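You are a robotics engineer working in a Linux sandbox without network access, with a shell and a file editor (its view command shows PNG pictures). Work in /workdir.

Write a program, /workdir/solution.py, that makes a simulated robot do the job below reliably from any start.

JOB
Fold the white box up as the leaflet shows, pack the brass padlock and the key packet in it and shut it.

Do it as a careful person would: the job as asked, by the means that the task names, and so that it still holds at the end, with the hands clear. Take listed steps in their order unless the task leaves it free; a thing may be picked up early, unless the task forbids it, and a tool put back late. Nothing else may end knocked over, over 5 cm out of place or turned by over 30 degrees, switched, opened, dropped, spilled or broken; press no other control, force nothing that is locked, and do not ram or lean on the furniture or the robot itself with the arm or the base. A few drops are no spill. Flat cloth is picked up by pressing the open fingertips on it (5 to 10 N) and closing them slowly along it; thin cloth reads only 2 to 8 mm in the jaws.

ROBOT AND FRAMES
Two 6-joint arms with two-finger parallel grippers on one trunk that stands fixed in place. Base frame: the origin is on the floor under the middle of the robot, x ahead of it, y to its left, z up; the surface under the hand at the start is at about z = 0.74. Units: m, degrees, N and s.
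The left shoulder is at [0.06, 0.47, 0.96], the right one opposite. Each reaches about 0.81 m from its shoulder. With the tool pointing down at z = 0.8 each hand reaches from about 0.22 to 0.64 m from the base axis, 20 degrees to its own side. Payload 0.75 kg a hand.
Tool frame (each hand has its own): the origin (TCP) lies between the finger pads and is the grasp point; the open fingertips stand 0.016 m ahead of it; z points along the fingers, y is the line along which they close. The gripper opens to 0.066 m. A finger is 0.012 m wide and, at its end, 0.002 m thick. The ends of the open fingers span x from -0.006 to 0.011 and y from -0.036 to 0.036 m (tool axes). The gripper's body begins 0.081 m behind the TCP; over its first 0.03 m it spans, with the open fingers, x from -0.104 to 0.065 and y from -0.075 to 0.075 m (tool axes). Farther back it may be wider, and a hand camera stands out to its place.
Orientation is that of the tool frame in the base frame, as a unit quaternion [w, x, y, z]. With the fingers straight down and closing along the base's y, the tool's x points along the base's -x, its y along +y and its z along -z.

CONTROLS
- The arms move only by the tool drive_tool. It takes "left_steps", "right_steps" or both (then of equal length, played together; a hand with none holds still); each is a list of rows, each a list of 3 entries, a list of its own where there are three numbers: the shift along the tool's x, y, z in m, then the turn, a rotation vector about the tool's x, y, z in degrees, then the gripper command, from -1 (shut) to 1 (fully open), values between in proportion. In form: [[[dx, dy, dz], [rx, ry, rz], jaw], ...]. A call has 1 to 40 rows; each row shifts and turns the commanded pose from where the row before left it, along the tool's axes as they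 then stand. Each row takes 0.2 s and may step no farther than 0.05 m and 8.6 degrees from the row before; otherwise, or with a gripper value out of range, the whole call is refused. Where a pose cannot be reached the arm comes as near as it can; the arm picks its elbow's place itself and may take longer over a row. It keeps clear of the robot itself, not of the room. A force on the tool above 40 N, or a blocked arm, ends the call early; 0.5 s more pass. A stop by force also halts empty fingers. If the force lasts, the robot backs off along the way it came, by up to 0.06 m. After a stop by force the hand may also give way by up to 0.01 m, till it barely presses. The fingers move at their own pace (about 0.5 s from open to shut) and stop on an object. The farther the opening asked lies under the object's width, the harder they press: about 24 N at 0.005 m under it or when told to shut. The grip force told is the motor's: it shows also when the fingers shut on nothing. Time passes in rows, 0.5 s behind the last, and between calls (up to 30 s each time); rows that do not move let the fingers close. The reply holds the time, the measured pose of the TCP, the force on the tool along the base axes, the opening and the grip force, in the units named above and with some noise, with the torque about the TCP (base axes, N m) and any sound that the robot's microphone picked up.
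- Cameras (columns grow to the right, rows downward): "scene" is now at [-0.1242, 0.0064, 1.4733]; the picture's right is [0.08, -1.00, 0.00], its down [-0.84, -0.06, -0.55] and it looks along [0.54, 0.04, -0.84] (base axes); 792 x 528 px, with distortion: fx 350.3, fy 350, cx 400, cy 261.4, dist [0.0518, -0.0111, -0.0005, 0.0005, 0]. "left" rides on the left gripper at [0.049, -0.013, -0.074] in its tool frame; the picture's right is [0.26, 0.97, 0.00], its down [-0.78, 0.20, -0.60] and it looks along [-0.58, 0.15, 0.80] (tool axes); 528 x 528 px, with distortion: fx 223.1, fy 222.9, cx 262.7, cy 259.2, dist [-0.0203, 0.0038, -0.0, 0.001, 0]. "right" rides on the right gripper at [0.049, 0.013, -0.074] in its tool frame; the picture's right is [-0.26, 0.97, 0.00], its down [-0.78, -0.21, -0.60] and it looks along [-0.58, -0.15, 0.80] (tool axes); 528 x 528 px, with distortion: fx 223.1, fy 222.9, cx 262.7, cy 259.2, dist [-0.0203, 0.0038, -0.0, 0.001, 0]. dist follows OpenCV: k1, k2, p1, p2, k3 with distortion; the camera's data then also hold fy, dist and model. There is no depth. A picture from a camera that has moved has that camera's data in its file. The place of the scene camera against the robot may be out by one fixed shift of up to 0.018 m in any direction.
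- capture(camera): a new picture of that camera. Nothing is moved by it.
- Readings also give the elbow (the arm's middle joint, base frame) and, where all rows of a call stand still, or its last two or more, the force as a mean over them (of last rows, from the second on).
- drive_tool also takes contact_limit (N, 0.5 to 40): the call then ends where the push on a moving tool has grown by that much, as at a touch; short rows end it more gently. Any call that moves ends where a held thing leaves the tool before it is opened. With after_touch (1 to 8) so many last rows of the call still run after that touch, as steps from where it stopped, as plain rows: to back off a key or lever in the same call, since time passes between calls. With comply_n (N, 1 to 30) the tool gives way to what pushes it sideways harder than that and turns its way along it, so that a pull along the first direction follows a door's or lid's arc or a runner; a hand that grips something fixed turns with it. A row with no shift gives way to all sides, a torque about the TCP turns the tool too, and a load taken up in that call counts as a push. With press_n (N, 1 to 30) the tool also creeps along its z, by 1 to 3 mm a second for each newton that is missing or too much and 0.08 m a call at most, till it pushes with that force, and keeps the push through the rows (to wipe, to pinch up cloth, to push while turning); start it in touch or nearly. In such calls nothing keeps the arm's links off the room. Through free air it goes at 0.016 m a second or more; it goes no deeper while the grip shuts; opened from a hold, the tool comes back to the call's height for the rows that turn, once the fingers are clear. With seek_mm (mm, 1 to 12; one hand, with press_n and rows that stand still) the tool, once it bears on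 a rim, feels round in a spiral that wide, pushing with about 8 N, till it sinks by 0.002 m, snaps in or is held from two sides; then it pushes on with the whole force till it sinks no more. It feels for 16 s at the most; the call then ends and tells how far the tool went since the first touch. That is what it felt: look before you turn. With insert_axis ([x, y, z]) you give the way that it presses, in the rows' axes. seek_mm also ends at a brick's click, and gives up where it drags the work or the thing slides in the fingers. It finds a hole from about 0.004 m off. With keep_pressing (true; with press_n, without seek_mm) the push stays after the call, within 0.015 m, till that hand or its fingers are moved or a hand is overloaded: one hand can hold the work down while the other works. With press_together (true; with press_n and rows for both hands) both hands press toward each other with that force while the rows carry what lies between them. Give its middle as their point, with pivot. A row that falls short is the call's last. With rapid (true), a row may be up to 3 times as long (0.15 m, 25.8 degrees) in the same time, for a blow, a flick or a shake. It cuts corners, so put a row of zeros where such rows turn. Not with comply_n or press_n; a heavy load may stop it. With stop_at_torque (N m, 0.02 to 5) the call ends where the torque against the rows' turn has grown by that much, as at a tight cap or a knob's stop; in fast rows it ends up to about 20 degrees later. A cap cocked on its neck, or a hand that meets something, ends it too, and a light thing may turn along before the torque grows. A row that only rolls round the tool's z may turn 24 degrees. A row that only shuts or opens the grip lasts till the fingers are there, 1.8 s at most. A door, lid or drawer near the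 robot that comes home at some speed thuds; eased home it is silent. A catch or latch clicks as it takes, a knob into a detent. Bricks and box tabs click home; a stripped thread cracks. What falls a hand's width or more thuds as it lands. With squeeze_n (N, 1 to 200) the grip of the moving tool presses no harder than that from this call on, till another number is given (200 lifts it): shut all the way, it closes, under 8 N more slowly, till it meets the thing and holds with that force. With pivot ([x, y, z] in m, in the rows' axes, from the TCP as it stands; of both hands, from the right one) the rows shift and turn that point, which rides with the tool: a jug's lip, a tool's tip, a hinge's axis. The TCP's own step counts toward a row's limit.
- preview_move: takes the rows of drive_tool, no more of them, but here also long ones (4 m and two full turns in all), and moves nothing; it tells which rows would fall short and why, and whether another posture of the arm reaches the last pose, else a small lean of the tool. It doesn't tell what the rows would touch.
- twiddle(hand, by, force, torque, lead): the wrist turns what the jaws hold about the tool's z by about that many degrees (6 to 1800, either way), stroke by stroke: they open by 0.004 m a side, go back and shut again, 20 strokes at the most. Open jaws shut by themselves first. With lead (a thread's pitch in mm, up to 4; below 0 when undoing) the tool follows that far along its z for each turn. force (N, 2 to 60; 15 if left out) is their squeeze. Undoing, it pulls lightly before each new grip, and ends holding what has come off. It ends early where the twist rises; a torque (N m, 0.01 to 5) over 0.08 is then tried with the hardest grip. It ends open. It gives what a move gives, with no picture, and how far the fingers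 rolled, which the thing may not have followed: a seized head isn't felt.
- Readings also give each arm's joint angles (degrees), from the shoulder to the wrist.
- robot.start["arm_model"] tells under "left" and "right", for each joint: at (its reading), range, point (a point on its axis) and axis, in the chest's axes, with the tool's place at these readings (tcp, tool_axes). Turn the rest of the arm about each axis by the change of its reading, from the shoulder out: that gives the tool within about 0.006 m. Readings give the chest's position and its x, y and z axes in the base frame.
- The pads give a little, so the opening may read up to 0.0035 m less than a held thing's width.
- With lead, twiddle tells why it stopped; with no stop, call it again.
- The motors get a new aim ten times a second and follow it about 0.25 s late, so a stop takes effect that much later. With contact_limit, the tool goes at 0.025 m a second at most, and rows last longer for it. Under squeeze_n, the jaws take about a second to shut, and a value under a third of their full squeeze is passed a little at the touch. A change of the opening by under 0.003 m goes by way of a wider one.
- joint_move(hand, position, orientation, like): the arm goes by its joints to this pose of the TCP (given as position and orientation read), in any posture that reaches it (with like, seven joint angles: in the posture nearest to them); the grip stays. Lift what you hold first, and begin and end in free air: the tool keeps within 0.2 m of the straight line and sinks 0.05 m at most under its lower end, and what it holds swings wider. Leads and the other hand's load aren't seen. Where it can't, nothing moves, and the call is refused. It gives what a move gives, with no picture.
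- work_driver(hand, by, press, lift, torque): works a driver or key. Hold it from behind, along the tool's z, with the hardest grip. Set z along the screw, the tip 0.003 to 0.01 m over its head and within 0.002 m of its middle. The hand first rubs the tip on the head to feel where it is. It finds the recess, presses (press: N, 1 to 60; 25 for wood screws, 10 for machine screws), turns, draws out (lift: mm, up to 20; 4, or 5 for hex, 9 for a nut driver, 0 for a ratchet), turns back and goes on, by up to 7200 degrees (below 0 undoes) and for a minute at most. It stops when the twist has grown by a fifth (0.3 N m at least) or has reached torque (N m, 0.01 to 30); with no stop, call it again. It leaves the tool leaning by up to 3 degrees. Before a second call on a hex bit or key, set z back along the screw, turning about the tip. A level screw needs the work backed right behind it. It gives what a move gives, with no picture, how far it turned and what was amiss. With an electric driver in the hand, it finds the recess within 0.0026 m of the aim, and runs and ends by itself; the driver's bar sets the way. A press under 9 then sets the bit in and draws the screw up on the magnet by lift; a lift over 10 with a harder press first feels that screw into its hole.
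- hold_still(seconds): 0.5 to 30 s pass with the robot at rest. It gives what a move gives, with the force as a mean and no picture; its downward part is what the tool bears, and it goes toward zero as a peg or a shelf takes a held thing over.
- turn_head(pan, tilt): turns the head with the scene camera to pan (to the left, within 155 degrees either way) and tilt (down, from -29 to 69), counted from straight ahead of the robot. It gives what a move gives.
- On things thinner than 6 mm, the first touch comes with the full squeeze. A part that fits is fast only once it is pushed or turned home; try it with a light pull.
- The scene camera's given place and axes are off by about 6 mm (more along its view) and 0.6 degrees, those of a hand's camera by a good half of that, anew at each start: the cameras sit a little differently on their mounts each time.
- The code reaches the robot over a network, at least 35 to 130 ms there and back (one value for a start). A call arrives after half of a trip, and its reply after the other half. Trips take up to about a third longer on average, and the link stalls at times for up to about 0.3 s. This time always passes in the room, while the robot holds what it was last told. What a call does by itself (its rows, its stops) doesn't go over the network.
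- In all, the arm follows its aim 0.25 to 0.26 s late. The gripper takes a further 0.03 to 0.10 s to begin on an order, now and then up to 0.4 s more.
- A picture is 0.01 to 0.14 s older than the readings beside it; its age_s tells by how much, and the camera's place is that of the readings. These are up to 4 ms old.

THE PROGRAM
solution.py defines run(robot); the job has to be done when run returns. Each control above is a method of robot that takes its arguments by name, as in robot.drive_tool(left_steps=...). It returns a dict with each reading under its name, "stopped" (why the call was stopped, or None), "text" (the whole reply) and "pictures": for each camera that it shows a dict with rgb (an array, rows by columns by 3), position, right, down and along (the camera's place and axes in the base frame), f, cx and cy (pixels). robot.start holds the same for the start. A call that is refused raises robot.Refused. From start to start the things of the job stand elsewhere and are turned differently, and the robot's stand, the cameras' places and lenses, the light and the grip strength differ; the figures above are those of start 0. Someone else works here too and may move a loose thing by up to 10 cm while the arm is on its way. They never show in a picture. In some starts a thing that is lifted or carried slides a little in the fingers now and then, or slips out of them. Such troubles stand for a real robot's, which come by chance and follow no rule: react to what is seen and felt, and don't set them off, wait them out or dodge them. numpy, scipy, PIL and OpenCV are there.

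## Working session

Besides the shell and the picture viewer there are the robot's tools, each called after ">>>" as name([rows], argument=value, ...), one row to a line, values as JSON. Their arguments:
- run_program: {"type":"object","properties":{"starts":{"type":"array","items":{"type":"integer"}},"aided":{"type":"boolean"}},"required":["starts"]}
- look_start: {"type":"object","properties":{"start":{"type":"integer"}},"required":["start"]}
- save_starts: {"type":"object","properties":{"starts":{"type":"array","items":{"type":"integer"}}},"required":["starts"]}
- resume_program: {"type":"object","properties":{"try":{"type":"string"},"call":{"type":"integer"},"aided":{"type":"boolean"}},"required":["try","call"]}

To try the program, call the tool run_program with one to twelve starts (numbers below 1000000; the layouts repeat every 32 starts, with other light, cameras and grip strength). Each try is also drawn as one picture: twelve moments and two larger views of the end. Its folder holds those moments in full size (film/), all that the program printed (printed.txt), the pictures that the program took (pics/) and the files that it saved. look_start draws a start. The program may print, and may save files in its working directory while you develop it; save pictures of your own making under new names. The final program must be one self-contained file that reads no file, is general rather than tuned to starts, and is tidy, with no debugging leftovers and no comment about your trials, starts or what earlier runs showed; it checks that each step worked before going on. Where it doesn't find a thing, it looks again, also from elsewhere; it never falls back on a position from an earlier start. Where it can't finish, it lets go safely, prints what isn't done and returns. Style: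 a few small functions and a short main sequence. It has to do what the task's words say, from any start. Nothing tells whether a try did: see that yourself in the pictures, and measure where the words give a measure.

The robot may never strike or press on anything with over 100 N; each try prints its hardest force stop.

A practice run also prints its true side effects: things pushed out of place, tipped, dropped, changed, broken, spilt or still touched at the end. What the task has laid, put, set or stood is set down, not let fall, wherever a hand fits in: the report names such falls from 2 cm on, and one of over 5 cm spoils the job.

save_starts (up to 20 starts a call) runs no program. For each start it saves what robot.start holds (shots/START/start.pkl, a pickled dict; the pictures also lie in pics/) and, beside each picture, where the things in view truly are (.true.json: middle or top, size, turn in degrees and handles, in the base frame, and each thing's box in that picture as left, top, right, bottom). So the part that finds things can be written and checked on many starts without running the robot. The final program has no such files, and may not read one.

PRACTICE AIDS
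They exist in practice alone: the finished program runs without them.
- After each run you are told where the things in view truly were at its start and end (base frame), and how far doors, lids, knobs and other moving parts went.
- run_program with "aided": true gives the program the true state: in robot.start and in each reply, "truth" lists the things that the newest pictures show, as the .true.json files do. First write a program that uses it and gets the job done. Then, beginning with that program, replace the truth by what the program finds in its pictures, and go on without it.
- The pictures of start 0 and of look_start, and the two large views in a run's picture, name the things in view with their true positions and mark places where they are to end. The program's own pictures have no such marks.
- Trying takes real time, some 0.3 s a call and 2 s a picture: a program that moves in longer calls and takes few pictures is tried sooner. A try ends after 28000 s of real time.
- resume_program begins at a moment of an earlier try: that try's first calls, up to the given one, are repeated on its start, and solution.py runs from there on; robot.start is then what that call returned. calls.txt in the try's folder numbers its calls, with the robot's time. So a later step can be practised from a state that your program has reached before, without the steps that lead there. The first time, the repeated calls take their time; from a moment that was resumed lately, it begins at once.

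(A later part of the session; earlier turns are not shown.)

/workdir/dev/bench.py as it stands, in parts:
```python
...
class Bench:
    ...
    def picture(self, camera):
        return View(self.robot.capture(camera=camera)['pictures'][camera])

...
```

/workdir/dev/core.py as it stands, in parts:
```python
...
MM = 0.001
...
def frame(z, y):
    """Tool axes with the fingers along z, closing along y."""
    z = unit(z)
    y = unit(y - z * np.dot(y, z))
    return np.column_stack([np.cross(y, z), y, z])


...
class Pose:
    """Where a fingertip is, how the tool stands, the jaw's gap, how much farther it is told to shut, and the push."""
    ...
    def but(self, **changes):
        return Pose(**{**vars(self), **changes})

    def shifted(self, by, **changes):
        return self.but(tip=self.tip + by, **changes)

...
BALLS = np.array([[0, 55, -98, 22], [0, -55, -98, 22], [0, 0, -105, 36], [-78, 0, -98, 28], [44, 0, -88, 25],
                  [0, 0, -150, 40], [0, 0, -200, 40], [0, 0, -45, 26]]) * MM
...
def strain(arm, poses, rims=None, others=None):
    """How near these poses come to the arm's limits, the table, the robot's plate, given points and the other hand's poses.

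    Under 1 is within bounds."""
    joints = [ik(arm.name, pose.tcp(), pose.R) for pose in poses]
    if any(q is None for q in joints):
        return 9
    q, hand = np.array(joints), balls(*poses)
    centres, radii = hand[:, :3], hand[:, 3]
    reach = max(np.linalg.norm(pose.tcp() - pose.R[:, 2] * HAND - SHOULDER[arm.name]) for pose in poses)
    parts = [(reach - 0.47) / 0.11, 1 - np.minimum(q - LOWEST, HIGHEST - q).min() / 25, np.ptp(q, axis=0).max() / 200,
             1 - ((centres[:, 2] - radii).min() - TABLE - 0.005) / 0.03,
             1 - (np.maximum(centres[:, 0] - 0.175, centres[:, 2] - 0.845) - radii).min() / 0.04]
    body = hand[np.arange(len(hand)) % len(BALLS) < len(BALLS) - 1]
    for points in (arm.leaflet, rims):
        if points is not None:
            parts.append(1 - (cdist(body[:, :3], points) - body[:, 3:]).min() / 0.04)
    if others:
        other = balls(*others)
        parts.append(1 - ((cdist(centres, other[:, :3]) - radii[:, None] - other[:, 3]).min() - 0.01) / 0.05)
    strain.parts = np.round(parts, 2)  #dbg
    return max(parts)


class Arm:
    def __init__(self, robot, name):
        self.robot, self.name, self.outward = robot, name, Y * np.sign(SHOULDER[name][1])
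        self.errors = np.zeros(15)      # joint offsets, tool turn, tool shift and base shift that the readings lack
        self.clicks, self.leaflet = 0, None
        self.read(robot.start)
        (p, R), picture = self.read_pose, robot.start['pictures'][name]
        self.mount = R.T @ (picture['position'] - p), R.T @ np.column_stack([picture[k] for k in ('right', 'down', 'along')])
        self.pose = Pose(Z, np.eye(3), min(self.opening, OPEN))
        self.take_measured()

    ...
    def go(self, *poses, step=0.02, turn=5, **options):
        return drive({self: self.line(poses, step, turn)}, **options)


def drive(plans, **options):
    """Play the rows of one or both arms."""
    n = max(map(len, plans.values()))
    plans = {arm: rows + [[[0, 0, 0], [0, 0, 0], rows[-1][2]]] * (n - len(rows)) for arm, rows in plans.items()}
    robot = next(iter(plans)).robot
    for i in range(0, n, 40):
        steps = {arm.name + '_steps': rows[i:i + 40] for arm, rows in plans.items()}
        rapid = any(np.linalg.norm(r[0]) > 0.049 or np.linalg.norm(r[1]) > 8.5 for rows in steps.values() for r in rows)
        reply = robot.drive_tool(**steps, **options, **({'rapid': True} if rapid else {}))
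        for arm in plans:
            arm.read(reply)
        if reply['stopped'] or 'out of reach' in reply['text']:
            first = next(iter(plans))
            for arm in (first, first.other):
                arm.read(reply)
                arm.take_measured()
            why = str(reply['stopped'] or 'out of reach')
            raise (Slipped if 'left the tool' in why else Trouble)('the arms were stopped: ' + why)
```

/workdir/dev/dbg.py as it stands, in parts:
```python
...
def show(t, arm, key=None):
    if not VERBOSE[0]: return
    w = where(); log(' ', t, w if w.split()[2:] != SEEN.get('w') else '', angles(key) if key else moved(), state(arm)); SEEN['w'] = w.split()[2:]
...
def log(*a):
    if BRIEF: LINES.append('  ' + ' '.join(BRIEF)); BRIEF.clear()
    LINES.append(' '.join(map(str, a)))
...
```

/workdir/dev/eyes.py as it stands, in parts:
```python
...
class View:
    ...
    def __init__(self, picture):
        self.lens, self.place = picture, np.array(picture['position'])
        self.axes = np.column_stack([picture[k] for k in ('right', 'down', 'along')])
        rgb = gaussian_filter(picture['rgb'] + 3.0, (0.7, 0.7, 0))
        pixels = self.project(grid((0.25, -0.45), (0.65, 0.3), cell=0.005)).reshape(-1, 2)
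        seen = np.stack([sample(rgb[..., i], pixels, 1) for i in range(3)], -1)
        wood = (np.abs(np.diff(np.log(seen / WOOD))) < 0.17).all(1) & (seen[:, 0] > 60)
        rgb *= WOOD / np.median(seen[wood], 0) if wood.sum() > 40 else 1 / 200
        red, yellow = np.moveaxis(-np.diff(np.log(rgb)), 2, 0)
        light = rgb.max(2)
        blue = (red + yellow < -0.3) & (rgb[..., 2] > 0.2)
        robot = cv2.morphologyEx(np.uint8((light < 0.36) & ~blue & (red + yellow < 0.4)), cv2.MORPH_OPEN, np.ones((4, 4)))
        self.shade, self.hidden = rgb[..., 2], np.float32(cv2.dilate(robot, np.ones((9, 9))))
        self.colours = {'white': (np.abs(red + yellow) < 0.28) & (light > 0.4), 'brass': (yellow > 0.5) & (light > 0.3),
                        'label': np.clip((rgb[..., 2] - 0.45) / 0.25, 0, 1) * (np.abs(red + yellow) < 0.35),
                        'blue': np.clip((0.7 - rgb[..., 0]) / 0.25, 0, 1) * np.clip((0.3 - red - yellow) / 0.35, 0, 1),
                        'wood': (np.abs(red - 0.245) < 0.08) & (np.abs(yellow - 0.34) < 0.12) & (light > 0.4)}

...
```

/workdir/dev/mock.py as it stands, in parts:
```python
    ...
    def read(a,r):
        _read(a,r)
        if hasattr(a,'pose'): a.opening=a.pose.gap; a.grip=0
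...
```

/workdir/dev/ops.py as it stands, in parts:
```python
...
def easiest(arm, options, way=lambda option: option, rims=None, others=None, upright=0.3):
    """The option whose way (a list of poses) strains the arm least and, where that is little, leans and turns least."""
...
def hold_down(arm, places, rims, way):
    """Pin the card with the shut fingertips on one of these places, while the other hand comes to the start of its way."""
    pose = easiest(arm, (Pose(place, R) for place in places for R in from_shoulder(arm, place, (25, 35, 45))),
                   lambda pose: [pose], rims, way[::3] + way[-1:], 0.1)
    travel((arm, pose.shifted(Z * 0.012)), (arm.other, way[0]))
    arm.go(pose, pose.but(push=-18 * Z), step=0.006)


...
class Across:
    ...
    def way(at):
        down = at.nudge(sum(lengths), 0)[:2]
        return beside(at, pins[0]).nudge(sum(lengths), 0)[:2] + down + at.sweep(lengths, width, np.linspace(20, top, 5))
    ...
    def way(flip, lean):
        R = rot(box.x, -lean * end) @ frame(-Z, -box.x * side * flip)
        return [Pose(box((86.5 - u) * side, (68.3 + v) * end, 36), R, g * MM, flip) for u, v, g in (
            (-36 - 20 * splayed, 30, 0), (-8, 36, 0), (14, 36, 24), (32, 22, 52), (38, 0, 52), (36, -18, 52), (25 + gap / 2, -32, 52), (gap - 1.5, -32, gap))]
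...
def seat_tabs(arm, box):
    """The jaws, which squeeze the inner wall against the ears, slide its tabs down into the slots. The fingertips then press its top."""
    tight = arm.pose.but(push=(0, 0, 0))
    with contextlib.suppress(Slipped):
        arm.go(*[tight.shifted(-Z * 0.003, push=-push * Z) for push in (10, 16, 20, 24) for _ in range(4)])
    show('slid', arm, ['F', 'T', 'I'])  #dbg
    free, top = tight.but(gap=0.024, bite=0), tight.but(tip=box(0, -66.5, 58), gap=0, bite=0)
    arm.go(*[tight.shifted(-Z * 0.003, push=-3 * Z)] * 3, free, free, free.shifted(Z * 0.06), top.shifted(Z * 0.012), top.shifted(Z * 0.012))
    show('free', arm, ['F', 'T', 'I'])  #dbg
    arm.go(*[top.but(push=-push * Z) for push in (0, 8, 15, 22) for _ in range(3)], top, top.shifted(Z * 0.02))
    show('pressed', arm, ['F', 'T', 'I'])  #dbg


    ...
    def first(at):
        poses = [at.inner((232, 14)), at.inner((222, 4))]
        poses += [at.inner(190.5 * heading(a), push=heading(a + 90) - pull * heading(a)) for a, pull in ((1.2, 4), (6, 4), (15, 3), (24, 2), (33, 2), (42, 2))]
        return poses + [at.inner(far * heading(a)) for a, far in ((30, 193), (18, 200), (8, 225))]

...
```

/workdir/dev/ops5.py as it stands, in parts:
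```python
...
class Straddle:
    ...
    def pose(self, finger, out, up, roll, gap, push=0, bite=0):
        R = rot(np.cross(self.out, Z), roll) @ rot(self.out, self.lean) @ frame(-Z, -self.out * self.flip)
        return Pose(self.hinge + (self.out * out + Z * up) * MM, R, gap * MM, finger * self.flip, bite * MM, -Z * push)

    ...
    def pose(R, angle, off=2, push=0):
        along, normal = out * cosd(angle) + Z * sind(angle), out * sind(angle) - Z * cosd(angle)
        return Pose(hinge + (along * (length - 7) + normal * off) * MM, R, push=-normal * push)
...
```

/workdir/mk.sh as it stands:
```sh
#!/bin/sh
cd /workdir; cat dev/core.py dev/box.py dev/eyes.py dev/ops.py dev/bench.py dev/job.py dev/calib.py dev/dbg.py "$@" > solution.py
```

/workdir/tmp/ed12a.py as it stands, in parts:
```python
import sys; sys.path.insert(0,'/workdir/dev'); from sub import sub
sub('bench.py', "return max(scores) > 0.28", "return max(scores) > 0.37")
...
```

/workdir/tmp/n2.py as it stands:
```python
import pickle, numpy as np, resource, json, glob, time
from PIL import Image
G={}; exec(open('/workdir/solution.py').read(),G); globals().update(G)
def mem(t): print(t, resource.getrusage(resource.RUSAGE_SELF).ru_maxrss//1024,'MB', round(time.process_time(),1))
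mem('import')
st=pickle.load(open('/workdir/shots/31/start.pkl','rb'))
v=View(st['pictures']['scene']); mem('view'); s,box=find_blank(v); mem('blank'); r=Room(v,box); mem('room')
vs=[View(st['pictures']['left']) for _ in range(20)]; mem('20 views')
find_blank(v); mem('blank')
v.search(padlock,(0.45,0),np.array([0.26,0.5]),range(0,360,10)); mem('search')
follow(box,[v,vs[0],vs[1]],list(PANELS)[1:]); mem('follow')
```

```bash
cd /workdir && cat > dev/sum.sh <<'EOF'
#!/bin/sh
# sum.sh RUN: troubles and repeats of each start
for d in /workdir/runs/$1_start*; do [ -f $d/log.txt ] || continue; echo "== $(basename $d) $(grep -c '^raise_side' $d/log.txt)s $(grep -c '^fold_ear' $d/log.txt)e $(grep -c '^front' $d/log.txt)f $(grep -c '  tight' $d/log.txt)t $(grep -c '^crease_wing' $d/log.txt)w $(grep -c '^crease_flap' $d/log.txt)fl $(grep -c '^raise_lid' $d/log.txt)l $(grep -c '^shut' $d/log.txt)sh $(grep -c rehome $d/log.txt)rh"; grep -E "TROUBLE|CRASH|FAILED|^END|  ! " $d/log.txt | grep -v "heard: click" | cut -c1-175; done
EOF
chmod +x dev/sum.sh; dev/sum.sh 083 | grep -v "out of reach"; for s in 48 52 53 56 57; do echo == $s; grep -E "slid|pressed  F|heard" runs/083_start$s/log.txt | cut -c1-100; sed -n '/^shut/,$p' runs/083_start$s/log.txt | grep -v "^END" | cut -c1-120; done
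```

```text
== 083_start42 2s 4e 1f 2t 5w 0fl 0l 0sh 0rh
FAILED the panel ('wing', 1) would not stay folded t990 box 353 -121 0  R=90 L=90 rf=90 lf=90 rb=94 lb=92 F=90 T=90 I=90 
== 083_start48 2s 4e 1f 1t 2w 1fl 1l 1sh 10rh
  TROUBLE fetch the jaws did not get the thing t925 box 382 31 180  -
END t1094 box 382 40 180  R=91 L=91 rf=90 lf=90 rb=90 lb=90 F=90 T=87 I=92 B=88 lid=94 rw=95 lw=98 flap=86
== 083_start52 2s 4e 1f 1t 2w 1fl 1l 1sh 14rh
END t1194 box 378 41 180  R=90 L=90 rf=90 lf=90 rb=90 lb=90 F=90 T=91 I=88 B=88 lid=93 rw=95 lw=96 flap=87
== 083_start53 2s 4e 1f 1t 2w 1fl 1l 1sh 1rh
END t1078 box 387 42 179  R=90 L=90 rf=90 lf=90 rb=91 lb=90 F=90 T=94 I=85 B=88 lid=94 rw=96 lw=98 flap=86
== 083_start56 2s 4e 1f 1t 3w 1fl 1l 1sh 4rh
  ! 836.9 stopped in row 7 (right hand): the force on the tool passed its limit at 40 N (the readings are from after the
  TROUBLE crease_wing the arms were stopped: stopped in row 7 (right hand): the force on the tool passed its lim t837 box 402 78 180  -
  ! 1051.6 stopped in row 9 (left hand): the held thing left the tool; the commanded pose is now the measured one
  TROUBLE fetch the arms were stopped: stopped in row 9 (left hand): the held thing left the tool; the com t1052 box 380 35 182  -
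END t1202 box 381 46 182  R=91 L=91 rf=90 lf=90 rb=90 lb=90 F=90 T=84 I=95 B=88 lid=94 rw=94 lw=96 flap=86
== 083_start57 2s 4e 1f 1t 2w 1fl 1l 1sh 1rh
END t1097 box 392 38 179  R=90 L=90 rf=90 lf=90 rb=91 lb=90 F=90 T=80 I=99 B=88 lid=93 rw=96 lw=96 flap=87
== 48
  slid  F=89.9 T=72.5 I=107.7 l e[1 1 5] r[ 0 -1  0] F[-3  5 32] g8.0/30
  ! 638.8 heard: click, click
  pressed  F=89.5 T=87.0 I=92.2 l e[-1  3  1] r[0 0 0] F[ 0  0 -7] g0.0/24
shut
  over t1039 box 382 31 180  B=91 lid=56 r e[-1  1  0] r[0 0 0] F[-5 -6  6] g65.9/0
  backed  lid=61 r e[-1  0 -1] r[0 0 0] F[ -9 -10   6] g65.9/0
  pushed t1049 box 384 33 179  lid=58 flap=97 l e[ 1  4 -3] r[1 0 0] F[-9 12 -1] g0.1/25
  tucked t1052 box 386 42 180  flap=108 r e[ 3  2 12] r[ 1 -1  0] F[ -9 -16  22] g65.9/0
  tucked  rb=91 lb=91 B=86 lid=78 r e[ 2  0 -1] r[0 0 0] F[ -4 -10  16] g65.9/0
  tucked  - r e[ 2  0 -1] r[0 0 0] F[ -4 -10  16] g65.9/0
  away t1057 box 382 40 180  rb=90 lid=91 flap=89 r e[ 2  0 -1] r[0 0 0] F[ -4 -10  16] g65.9/0
  down  lid=93 flap=87 r e[-4 -2 -5] r[-1  1  0] F[ -7 -10   3] g65.9/0
  rehome False l e[-6  1 -3] r[0 0 0] F[-8  8  1] g0.1/25
  pressed  - l e[-1  2 -2] r[0 0 0] F[-4  4  3] g0.1/26
look#358 0.89 t1084 box 382 40 180  d[-1 -1] 0.5 rb=90(+6) lb=90(+4) B=88(+14) lid=94(-16) flap=86(-0) 
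== 52
  ! 756.9 heard: click, click
  slid  F=89.8 T=80.3 I=100.1 l e[3 2 3] r[0 0 0] F[ 2 -3 28] g8.3/22
  pressed  F=89.5 T=90.3 I=88.9 l e[-2  2  1] r[0 0 0] F[ 1 -1 -7] g0.0/23
shut
  over t1142 box 379 36 180  B=91 lid=57 r e[-1  1  0] r[0 0 0] F[-6 -8  6] g65.9/1
  backed  lid=61 r e[ 0 -1 -1] r[0 0 0] F[ -9 -10   6] g65.9/1
  pushed t1152 box 381 39 180  lid=58 flap=96 l e[ 0  4 -2] r[0 0 0] F[-7 11 -1] g0.0/25
  tucked t1154 box 381 40 180  lid=76 flap=107 r e[ 1 -2 -3] r[0 0 0] F[ -8 -14  11] g65.5/0
  tucked  - r e[ 1 -2 -3] r[0 0 0] F[ -8 -14  11] g65.5/0
  tucked  - r e[ 1 -2 -3] r[0 0 0] F[ -8 -14  11] g65.5/0
  away t1158 box 378 41 180  lid=86 flap=93 r e[ 1 -2 -3] r[0 0 0] F[ -8 -14  11] g65.5/0
  down  B=88 lid=88 flap=91 r e[-4 -1 -5] r[-1  1  0] F[ -9 -11   3] g65.5/0
  pressed  rb=90 lb=90 lid=93 flap=87 l e[-1  0  0] r[0 0 0] F[ 2 -2  5] g0.0/26
look#360 0.89 t1182 box 378 41 180  d[2 0] -0.5 rb=90(+6) lb=90(+5) T=91(-5) B=88(+14) lid=93(-15) flap=87(-1) 
== 53
  ! 663.6 heard: click, click
  slid  F=90.0 T=80.0 I=100.4 l e[2 2 3] r[0 0 0] F[ 2  0 32] g8.3/25
  pressed  F=89.5 T=90.3 I=88.9 l e[-1  0  2] r[0 0 0] F[ 1 -1 -6] g0.3/20
shut
  over t1028 box 383 37 180  T=92 B=91 lid=59 r e[-3  0 -2] r[0 0 0] F[-7 -7  6] g65.9/0
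  backed  I=86 r e[-2 -2  0] r[ 0 -1  1] F[-14 -16  11] g65.6/0
  pushed t1037 box 387 42 179  T=95 I=85 lid=58 flap=106 l e[-2 -1  0] r[0 0 0] F[-8 10  0] g0.0/22
  tucked t1040 box 388 42 179  lid=74 flap=109 r e[ 1 -3  0] r[0 0 0] F[-10 -15  16] g66.0/0
  tucked  - r e[ 1 -3  0] r[0 0 0] F[-10 -15  16] g66.0/0
  tucked  - r e[ 1 -3  0] r[0 0 0] F[-10 -15  16] g66.0/0
  away t1044 box 387 42 179  B=88 lid=91 flap=89 r e[ 1 -3  0] r[0 0 0] F[-10 -15  16] g66.0/0
  down  rb=91 lb=91 lid=93 flap=87 r e[-4 -3 -8] r[-1  1  0] F[ -9 -10   3] g66.0/0
  pressed  - l e[-2 -2 -1] r[0 0 0] F[ 1 -1  4] g0.0/21
look#343 0.93 t1068 box 387 42 179  d[0 3] 0.5 rb=91(+5) lb=90(+4) T=94(-8) I=85(+7) B=88(-3) lid=94(+2) flap=86(-0) 
== 56
  ! 711.2 heard: click, click
  slid  F=89.7 T=80.8 I=99.7 l e[2 1 1] r[ 0 -1  0] F[-5  7 27] g8.4/34
  pressed  F=89.5 T=84.4 I=94.8 l e[2 1 1] r[0 0 0] F[ 1 -2 -6] g0.1/24
shut
  over t1152 box 379 35 181  B=91 lid=58 r e[-2  1  1] r[0 0 0] F[-5 -6  6] g66.0/0
  backed  lid=63 r e[-2  0 -1] r[0 0 0] F[ -6 -10   5] g66.0/0
  pushed t1162 box 381 39 181  lid=59 flap=96 l e[ 0  5 -3] r[0 0 0] F[-8 11 -2] g0.0/26
  tucked t1165 box 382 47 182  rb=91 lb=91 B=86 lid=77 flap=110 r e[0 0 2] r[ 0  0 -1] F[ -6 -10  14] g66.0/0
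  tucked  - r e[0 0 2] r[ 0  0 -1] F[ -6 -10  14] g66.0/0
  tucked  - r e[0 0 2] r[ 0  0 -1] F[ -6 -10  14] g66.0/0
  away t1168 box 381 46 182  lid=85 flap=92 r e[0 0 2] r[ 0  0 -1] F[ -6 -10  14] g66.0/0
  down  lid=89 flap=90 r e[-4 -3 -4] r[-1  0  0] F[ -8 -11   4] g66.0/0
  pressed  B=88 lid=94 flap=86 l e[-1 -1 -1] r[0 0 0] F[ 2 -2  5] g0.0/26
look#397 0.87 t1192 box 381 46 182  d[3 1] -0.7 rb=90(+6) lb=90(+4) B=88(-2) lid=94(+1) flap=86(+0) 
== 57
  slid  F=89.8 T=77.6 I=102.7 l e[0 0 2] r[0 0 0] F[ 4 -5 29] g8.4/28
  ! 674.5 heard: click, click
  pressed  F=89.6 T=80.1 I=99.0 l e[ 0  4 -1] r[0 0 0] F[ 1 -2 -5] g0.0/24
shut
  over t1048 box 390 35 180  B=91 lid=55 r e[-1 -1  1] r[0 0 0] F[-7 -7  7] g66.1/0
  backed  lid=61 r e[-1 -2 -1] r[0 0 0] F[ -8 -10   5] g66.1/0
  pushed t1057 box 392 38 179  lid=58 flap=98 l e[-1  2 -2] r[0 0 0] F[-8 12 -1] g0.0/23
  tucked  lid=79 flap=106 r e[ 0 -5 -3] r[0 1 0] F[ -8 -14  12] g66.0/0
  tucked  - r e[ 0 -5 -3] r[0 1 0] F[ -8 -14  12] g66.0/0
  tucked  - r e[ 0 -5 -3] r[0 1 0] F[ -8 -14  12] g66.0/0
  away  B=88 lid=88 flap=91 r e[ 0 -5 -3] r[0 1 0] F[ -8 -14  12] g66.0/0
  down  rb=92 lb=92 lid=90 r e[-5 -3 -5] r[-1  1  0] F[-10 -10   2] g66.1/0
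  pressed  lb=90 lid=93 flap=87 l e[-2  1  0] r[0 0 0] F[-3  2  4] g0.0/23
look#354 0.91 t1088 box 392 38 179  d[-1  1] 0.5 rb=91(+4) lb=90(+4) T=80(+8) I=99(-7) B=88(+13) lid=93(-14) flap=87(-1)
```

```bash
cd /workdir && grep -B5 -A7 "836.9" runs/083_start56/log.txt | cut -c1-230; awk '$2>815 && $2<840' runs/083_start56/calls.txt; grep -A3 "^crease_wing\|^raise_side" runs/083_start5[2367]/log.txt | grep " off " | cut -c17-150
```

```text
crease_wing ('wing', -1)
  off 1 1st(-1 lw=28) 2nd(-5 lw=37) lw=161 [-32.  12.] held lw=163 [-33.  11.] F[-5. -2.  5.]
look#255 0.83 t800 box 376 79 179  d[3 0] -0.5 lw=97(-0) 
look#263 0.83 t819 box 402 78 180  d[ 3 -1] -0.5  
crease_wing ('wing', 1)
  ! 836.9 stopped in row 7 (right hand): the force on the tool passed its limit at 40 N (the readings are from after the
  TROUBLE crease_wing the arms were stopped: stopped in row 7 (right hand): the force on the tool passed its lim t837 box 402 78 180  -
look#276 0.84 t853 box 402 78 180  d[2 0] -0.4  
crease_wing ('wing', 1)
  off -1 1st(-1 rw=17) 2nd(-2 rw=26) rw=160 [-28.  11.] held - [-29.  12.] F[-5.  2.  3.]
look#291 0.83 t905 box 400 87 181  d[2 0] -1.2 rw=94(-1) 
look#299 0.84 t923 box 385 78 181  d[3 0] -0.3  
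crease_flap flap
259 816.7 s drive_tool
260 819.0 s drive_tool
261 819.8 s capture
262 821.2 s capture
263 822.6 s capture
264 829.4 s drive_tool
265 831.6 s drive_tool
266 834.2 s drive_tool
267 836.9 s drive_tool
/log.txt-  off -1 1st(-24 -) 2nd(-13 -) off -2 1st(-2 R=19) 2nd(-5 R=30) R=138 rf=-4 rb=-4 [-29.  24.] held R=158 rf=-71 rb=-71 [-31. 
/log.txt-  off 1 1st(-2 L=26) 2nd(-7 L=38) L=136 lf=-2 lb=-2 [-29.  27.] held L=150 lf=-42 lb=-38 [-26.  15.] F[11.  5. 16.]
/log.txt-  off 1 1st(-2 lw=29) 2nd(-7 lw=42) lw=154 [-28.  13.] held lw=162 [-30.  10.] F[5. 1. 3.]
/log.txt-  off 1 1st(-2 rw=21) 2nd(-3 rw=33) rw=155 [-25.  11.] held rw=160 [-28.  11.] F[-9. -3.  3.]
/log.txt-  off -0 1st(-1 R=20) 2nd(-4 R=33) R=139 rf=-8 rb=-8 [-30.  26.] held R=157 rf=-65 rb=-62 [-31.  18.] F[-2.  2. 19.]
/log.txt-  off -1 1st(-1 L=24) 2nd(-6 L=38) L=136 lf=-2 lb=-2 [-30.  29.] held L=150 lf=-42 lb=-38 [-25.  15.] F[14.  5. 18.]
/log.txt-  off -0 1st(-1 lw=26) 2nd(-5 lw=39) lw=162 [-32.  12.] held lw=165 [-33.  10.] F[ 3. -0.  4.]
/log.txt-  off -0 1st(-1 rw=18) 2nd(-1 rw=27) rw=160 [-27.  12.] held - [-29.  11.] F[-10.  -5.   7.]
/log.txt-  off -0 1st(-1 R=17) 2nd(-2 R=27) R=138 rf=-6 rb=-6 [-28.  25.] held R=152 rf=-50 rb=-48 [-21.  13.] F[-7. -2. 22.]
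/log.txt-  off -0 1st(-1 L=28) 2nd(-6 L=37) L=136 lf=-2 lb=-2 [-29.  29.] held L=152 lf=-49 lb=-42 [-33.  18.] F[ 8.  5. 18.]
/log.txt-  off 1 1st(-1 lw=28) 2nd(-5 lw=37) lw=161 [-32.  12.] held lw=163 [-33.  11.] F[-5. -2.  5.]
/log.txt-  off -1 1st(-1 rw=17) 2nd(-2 rw=26) rw=160 [-28.  11.] held - [-29.  12.] F[-5.  2.  3.]
/log.txt-  off -0 1st(-1 R=20) 2nd(-4 R=33) R=139 rf=-7 rb=-7 [-29.  25.] held R=157 rf=-65 rb=-62 [-30.  17.] F[-2.  0. 18.]
/log.txt-  off 1 1st(-1 L=26) 2nd(-6 L=34) L=136 [-29.  28.] held L=150 lf=-41 lb=-37 [-23.  14.] F[12.  2. 17.]
/log.txt-  off 1 1st(-1 lw=28) 2nd(-5 lw=37) lw=157 [-28.  13.] held lw=163 [-30.  11.] F[ 1. -2.  4.]
/log.txt-  off -1 1st(-1 rw=18) 2nd(-2 rw=31) rw=157 [-27.  13.] held rw=162 [-29.  11.] F[-9. -5.  4.]
```

```bash
cd /workdir && grep -B6 -A12 "1051.6" runs/083_start56/log.txt | cut -c1-150; grep -l "held thing left" runs/0[78]*/log.txt | head -20; grep -B3 -A4 "held thing left the tool; the commanded" runs/076_start6/log.txt | cut -c1-150; grep -h "TROUBLE fetch" runs/0[78]*/log.txt | cut -c1-120; cat runs/0[78]*/log.txt | grep -c "  grip"
```

```text
look#331 0.80 t1022 box 380 35 182  d[2 1] -1.1 B=39(+0) 
  holds padlock [0.13, 0.12, 0.15]
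  holds packet [0.15, 0.21, 0.23]
  found padlock 0.69 [451 212] 266 d[ 4 -1] -5
  found padlock 0.75 [454 213] 266 d[7 0] -5
  grip l e[-1 -1 -2] r[0 0 0] F[-2  1  6] g39.9/33
  ! 1051.6 stopped in row 9 (left hand): the held thing left the tool; the commanded pose is now the measured one
  TROUBLE fetch the arms were stopped: stopped in row 9 (left hand): the held thing left the tool; the com t1052 box 380 35 182  -
look#349 0.81 t1064 box 380 35 182  d[2 1] -1.0  
  holds padlock [0.13, 0.12, 0.13]
  holds packet [0.15, 0.21, 0.23]
  found padlock 0.70 [439 216] 250 d[ 5 -3] 5
  found padlock 0.77 [440 217] 244 d[ 6 -2] -1
  grip l e[1 0 0] r[0 0 0] F[ 4 -2  7] g39.3/33
look#363 0.80 t1099 box 380 35 182  d[2 1] -1.2  
  holds padlock [0.56, 0.68, 0.14]
  holds packet [0.2, 0.21, 0.23]
  found packet 0.79 [317 210] 90 d[6 1] 0
  found packet 0.77 [318 211] 87 d[7 2] -3
runs/076_start6/log.txt
runs/077_start17/log.txt
runs/077_start28/log.txt
runs/077_start4/log.txt
runs/079_start4/log.txt
runs/083_start56/log.txt
  found packet 0.51 [458  68] 50 d[3 1] 5
  found padlock 0.75 [589 145] 37 d[-2 -1] -2
  grip l e[0 0 0] r[0 0 0] F[-2  1  2] g39.7/22
  ! 142.4 stopped in row 10 (left hand): the held thing left the tool; the commanded pose is now the measured one
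  TROUBLE fetch the arms were stopped: stopped in row 10 (left hand): the held thing left the tool; the co t142 box 529 -231 167  -
  found padlock 0.66 [590 158] 40 d[-3  1] -6
  found packet 0.51 [458  68] 50 d[3 1] 5
  found padlock 0.74 [591 157] 46 d[-2  0] 0
  TROUBLE fetch the arms were stopped: out of reach t138 box 418 -183 177  -
  TROUBLE fetch the arms were stopped: out of reach t163 box 418 -183 177  -
  TROUBLE fetch the jaws did not get the thing t189 box 418 -183 177  -
  TROUBLE fetch the jaws did not get the thing t217 box 418 -183 177  -
  TROUBLE fetch the arms were stopped: out of reach t243 box 418 -183 177  -
  TROUBLE fetch the arms were stopped: out of reach t268 box 418 -183 177  -
  TROUBLE fetch the arms were stopped: stopped in row 10 (left hand): the held thing left the tool; the co t142 box 529 
  TROUBLE fetch the arms were stopped: out of reach t130 box 340 -151 187  -
  TROUBLE fetch the arms were stopped: out of reach t150 box 340 -151 187  -
  TROUBLE fetch the jaws did not get the thing t151 box 458 -101 145  -
  TROUBLE fetch the arms were stopped: stopped in row 9 (left hand): the held thing left the tool; the com t138 box 337 
  TROUBLE fetch the jaws did not get the thing t925 box 382 31 180  -
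  TROUBLE fetch the arms were stopped: stopped in row 9 (left hand): the held thing left the tool; the com t1052 box 380
87
```

```bash
cd /workdir && cat > tmp/ed12b.py <<'EOF'
import sys; sys.path.insert(0,'/workdir/dev'); from sub import sub
sub('eyes.py', "rgb = gaussian_filter(picture['rgb'] + 3.0, (0.7, 0.7, 0))", "rgb = gaussian_filter(np.float32(picture['rgb']) + 3, (0.7, 0.7, 0))")
sub('eyes.py', "self.shade, self.hidden = rgb[..., 2], np.float32", "self.shade, self.hidden = rgb[..., 2].copy(), np.float32")
sub('core.py', """    centres, radii = hand[:, :3], hand[:, 3]
""", """    centres, radii = hand[:, :3], hand[:, 3]
    aimed = centres + np.repeat([pose.push for pose in poses], len(BALLS), 0) * 1.5 * MM
""")
sub('core.py', """             1 - (np.maximum(centres[:, 0] - 0.175, centres[:, 2] - 0.845) - radii).min() / 0.04]
""", """             1 - (np.maximum(aimed[:, 0] - 0.175, aimed[:, 2] - 0.845) - radii).min() / 0.04]
    parts += [1 - np.abs(q - failed).max(1).min() / 60 for failed in arm.unreached]
""")
sub('core.py', "        self.clicks, self.leaflet = 0, None\n", "        self.clicks, self.leaflet, self.unreached = 0, None, []\n")
sub('core.py', """            for arm in (first, first.other):
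                arm.read(reply)
""", """            for arm in (first, first.other):
                arm.unreached += [arm.q] * (f'{arm.name} hand out of reach' in reply['text'])
                arm.read(reply)
""")
sub('ops.py', "lambda pose: [pose], rims, way[::3] + way[-1:], 0.1)", "lambda pose: [pose.but(push=(-8, 0, -22))], rims, way[::3] + way[-1:], 0.1)")
sub('ops.py', """    free, top = tight.but(gap=0.024, bite=0), tight.but(tip=box(0, -66.5, 58), gap=0, bite=0)
    arm.go(*[tight.shifted(-Z * 0.003, push=-3 * Z)] * 3, free, free, free.shifted(Z * 0.06), top.shifted(Z * 0.012), top.shifted(Z * 0.012))
    show('free', arm, ['F', 'T', 'I'])  #dbg
    arm.go(*[top.but(push=-push * Z) for push in (0, 8, 15, 22) for _ in range(3)], top, top.shifted(Z * 0.02))
""", """    free = tight.but(gap=0.024, bite=0)
    top = easiest(arm, (Pose(box(0, -66, 58), frame(-Z, box.x * flip)) for flip in (1, -1)), lambda pose: [pose, free], others=[arm.other.pose])
    arm.go(*[tight.shifted(-Z * 0.003, push=-3 * Z)] * 3, free, free, free.shifted(Z * 0.06), top.shifted(Z * 0.015), top.shifted(Z * 0.012), turn=8)
    show('free', arm, ['F', 'T', 'I'])  #dbg
    arm.go(*[top.but(push=-push * Z) for push in (0, 8, 15, 20, 24) for _ in range(3)], top, top.shifted(Z * 0.02))
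""")
sub('ops.py', """slide its tabs down into the slots. The fingertips then press its top.\"\"\"""", """slide its tabs down into the slots.

    The fingertips, turned across the wall, then press its top level.\"\"\"""")
EOF
python3 tmp/ed12b.py && ./mk.sh dev/all.py && python3 tmp/n2.py 2>&1 | head -5 && OMP_NUM_THREADS=1 python3 dev/mock.py
```

```text
import 101 MB 1.2
view 124 MB 1.3
blank 157 MB 3.6
room 157 MB 3.6
20 views 224 MB 4.6
 0 ok t609  
 1 ok t606 fold_earNf l plate 4 
 2 ok t604  
 3 ok t648  
 4 ok t611  
 5 ok t617  
 6 ok t629 survey l joint5 -1; raise_sideF r reach -13; raise_sideF r joint2 -0; fold_earFb l reach -2; after fold_earFb l reach -2; crease_wingN l joint5 -9; after crease_wingN l joint5 -9 
 7 ok t596  
 8 ok t590  
 9 ok t623  
10 ok t650 fold_earFf r leaflet 2 
11 ok t625  
12 ok t602 raise_sideF r leaflet 2 
13 ok t611  
14 ok t617  
15 ok t610  
16 ok t594  
17 ok t631 rake l leaflet -16; rake l reach -3 
18 ok t617  
19 ok t610 fetchdl l joint5 -9 
20 ok t594  
21 ok t605  
22 ok t617  
23 ok t604  
24 ok t629  
25 ok t614  
26 ok t597  
27 ok t624  
28 ok t610 raise_sideN l reach -4 
29 ok t605  
30 ok t624  
31 ok t600  
```

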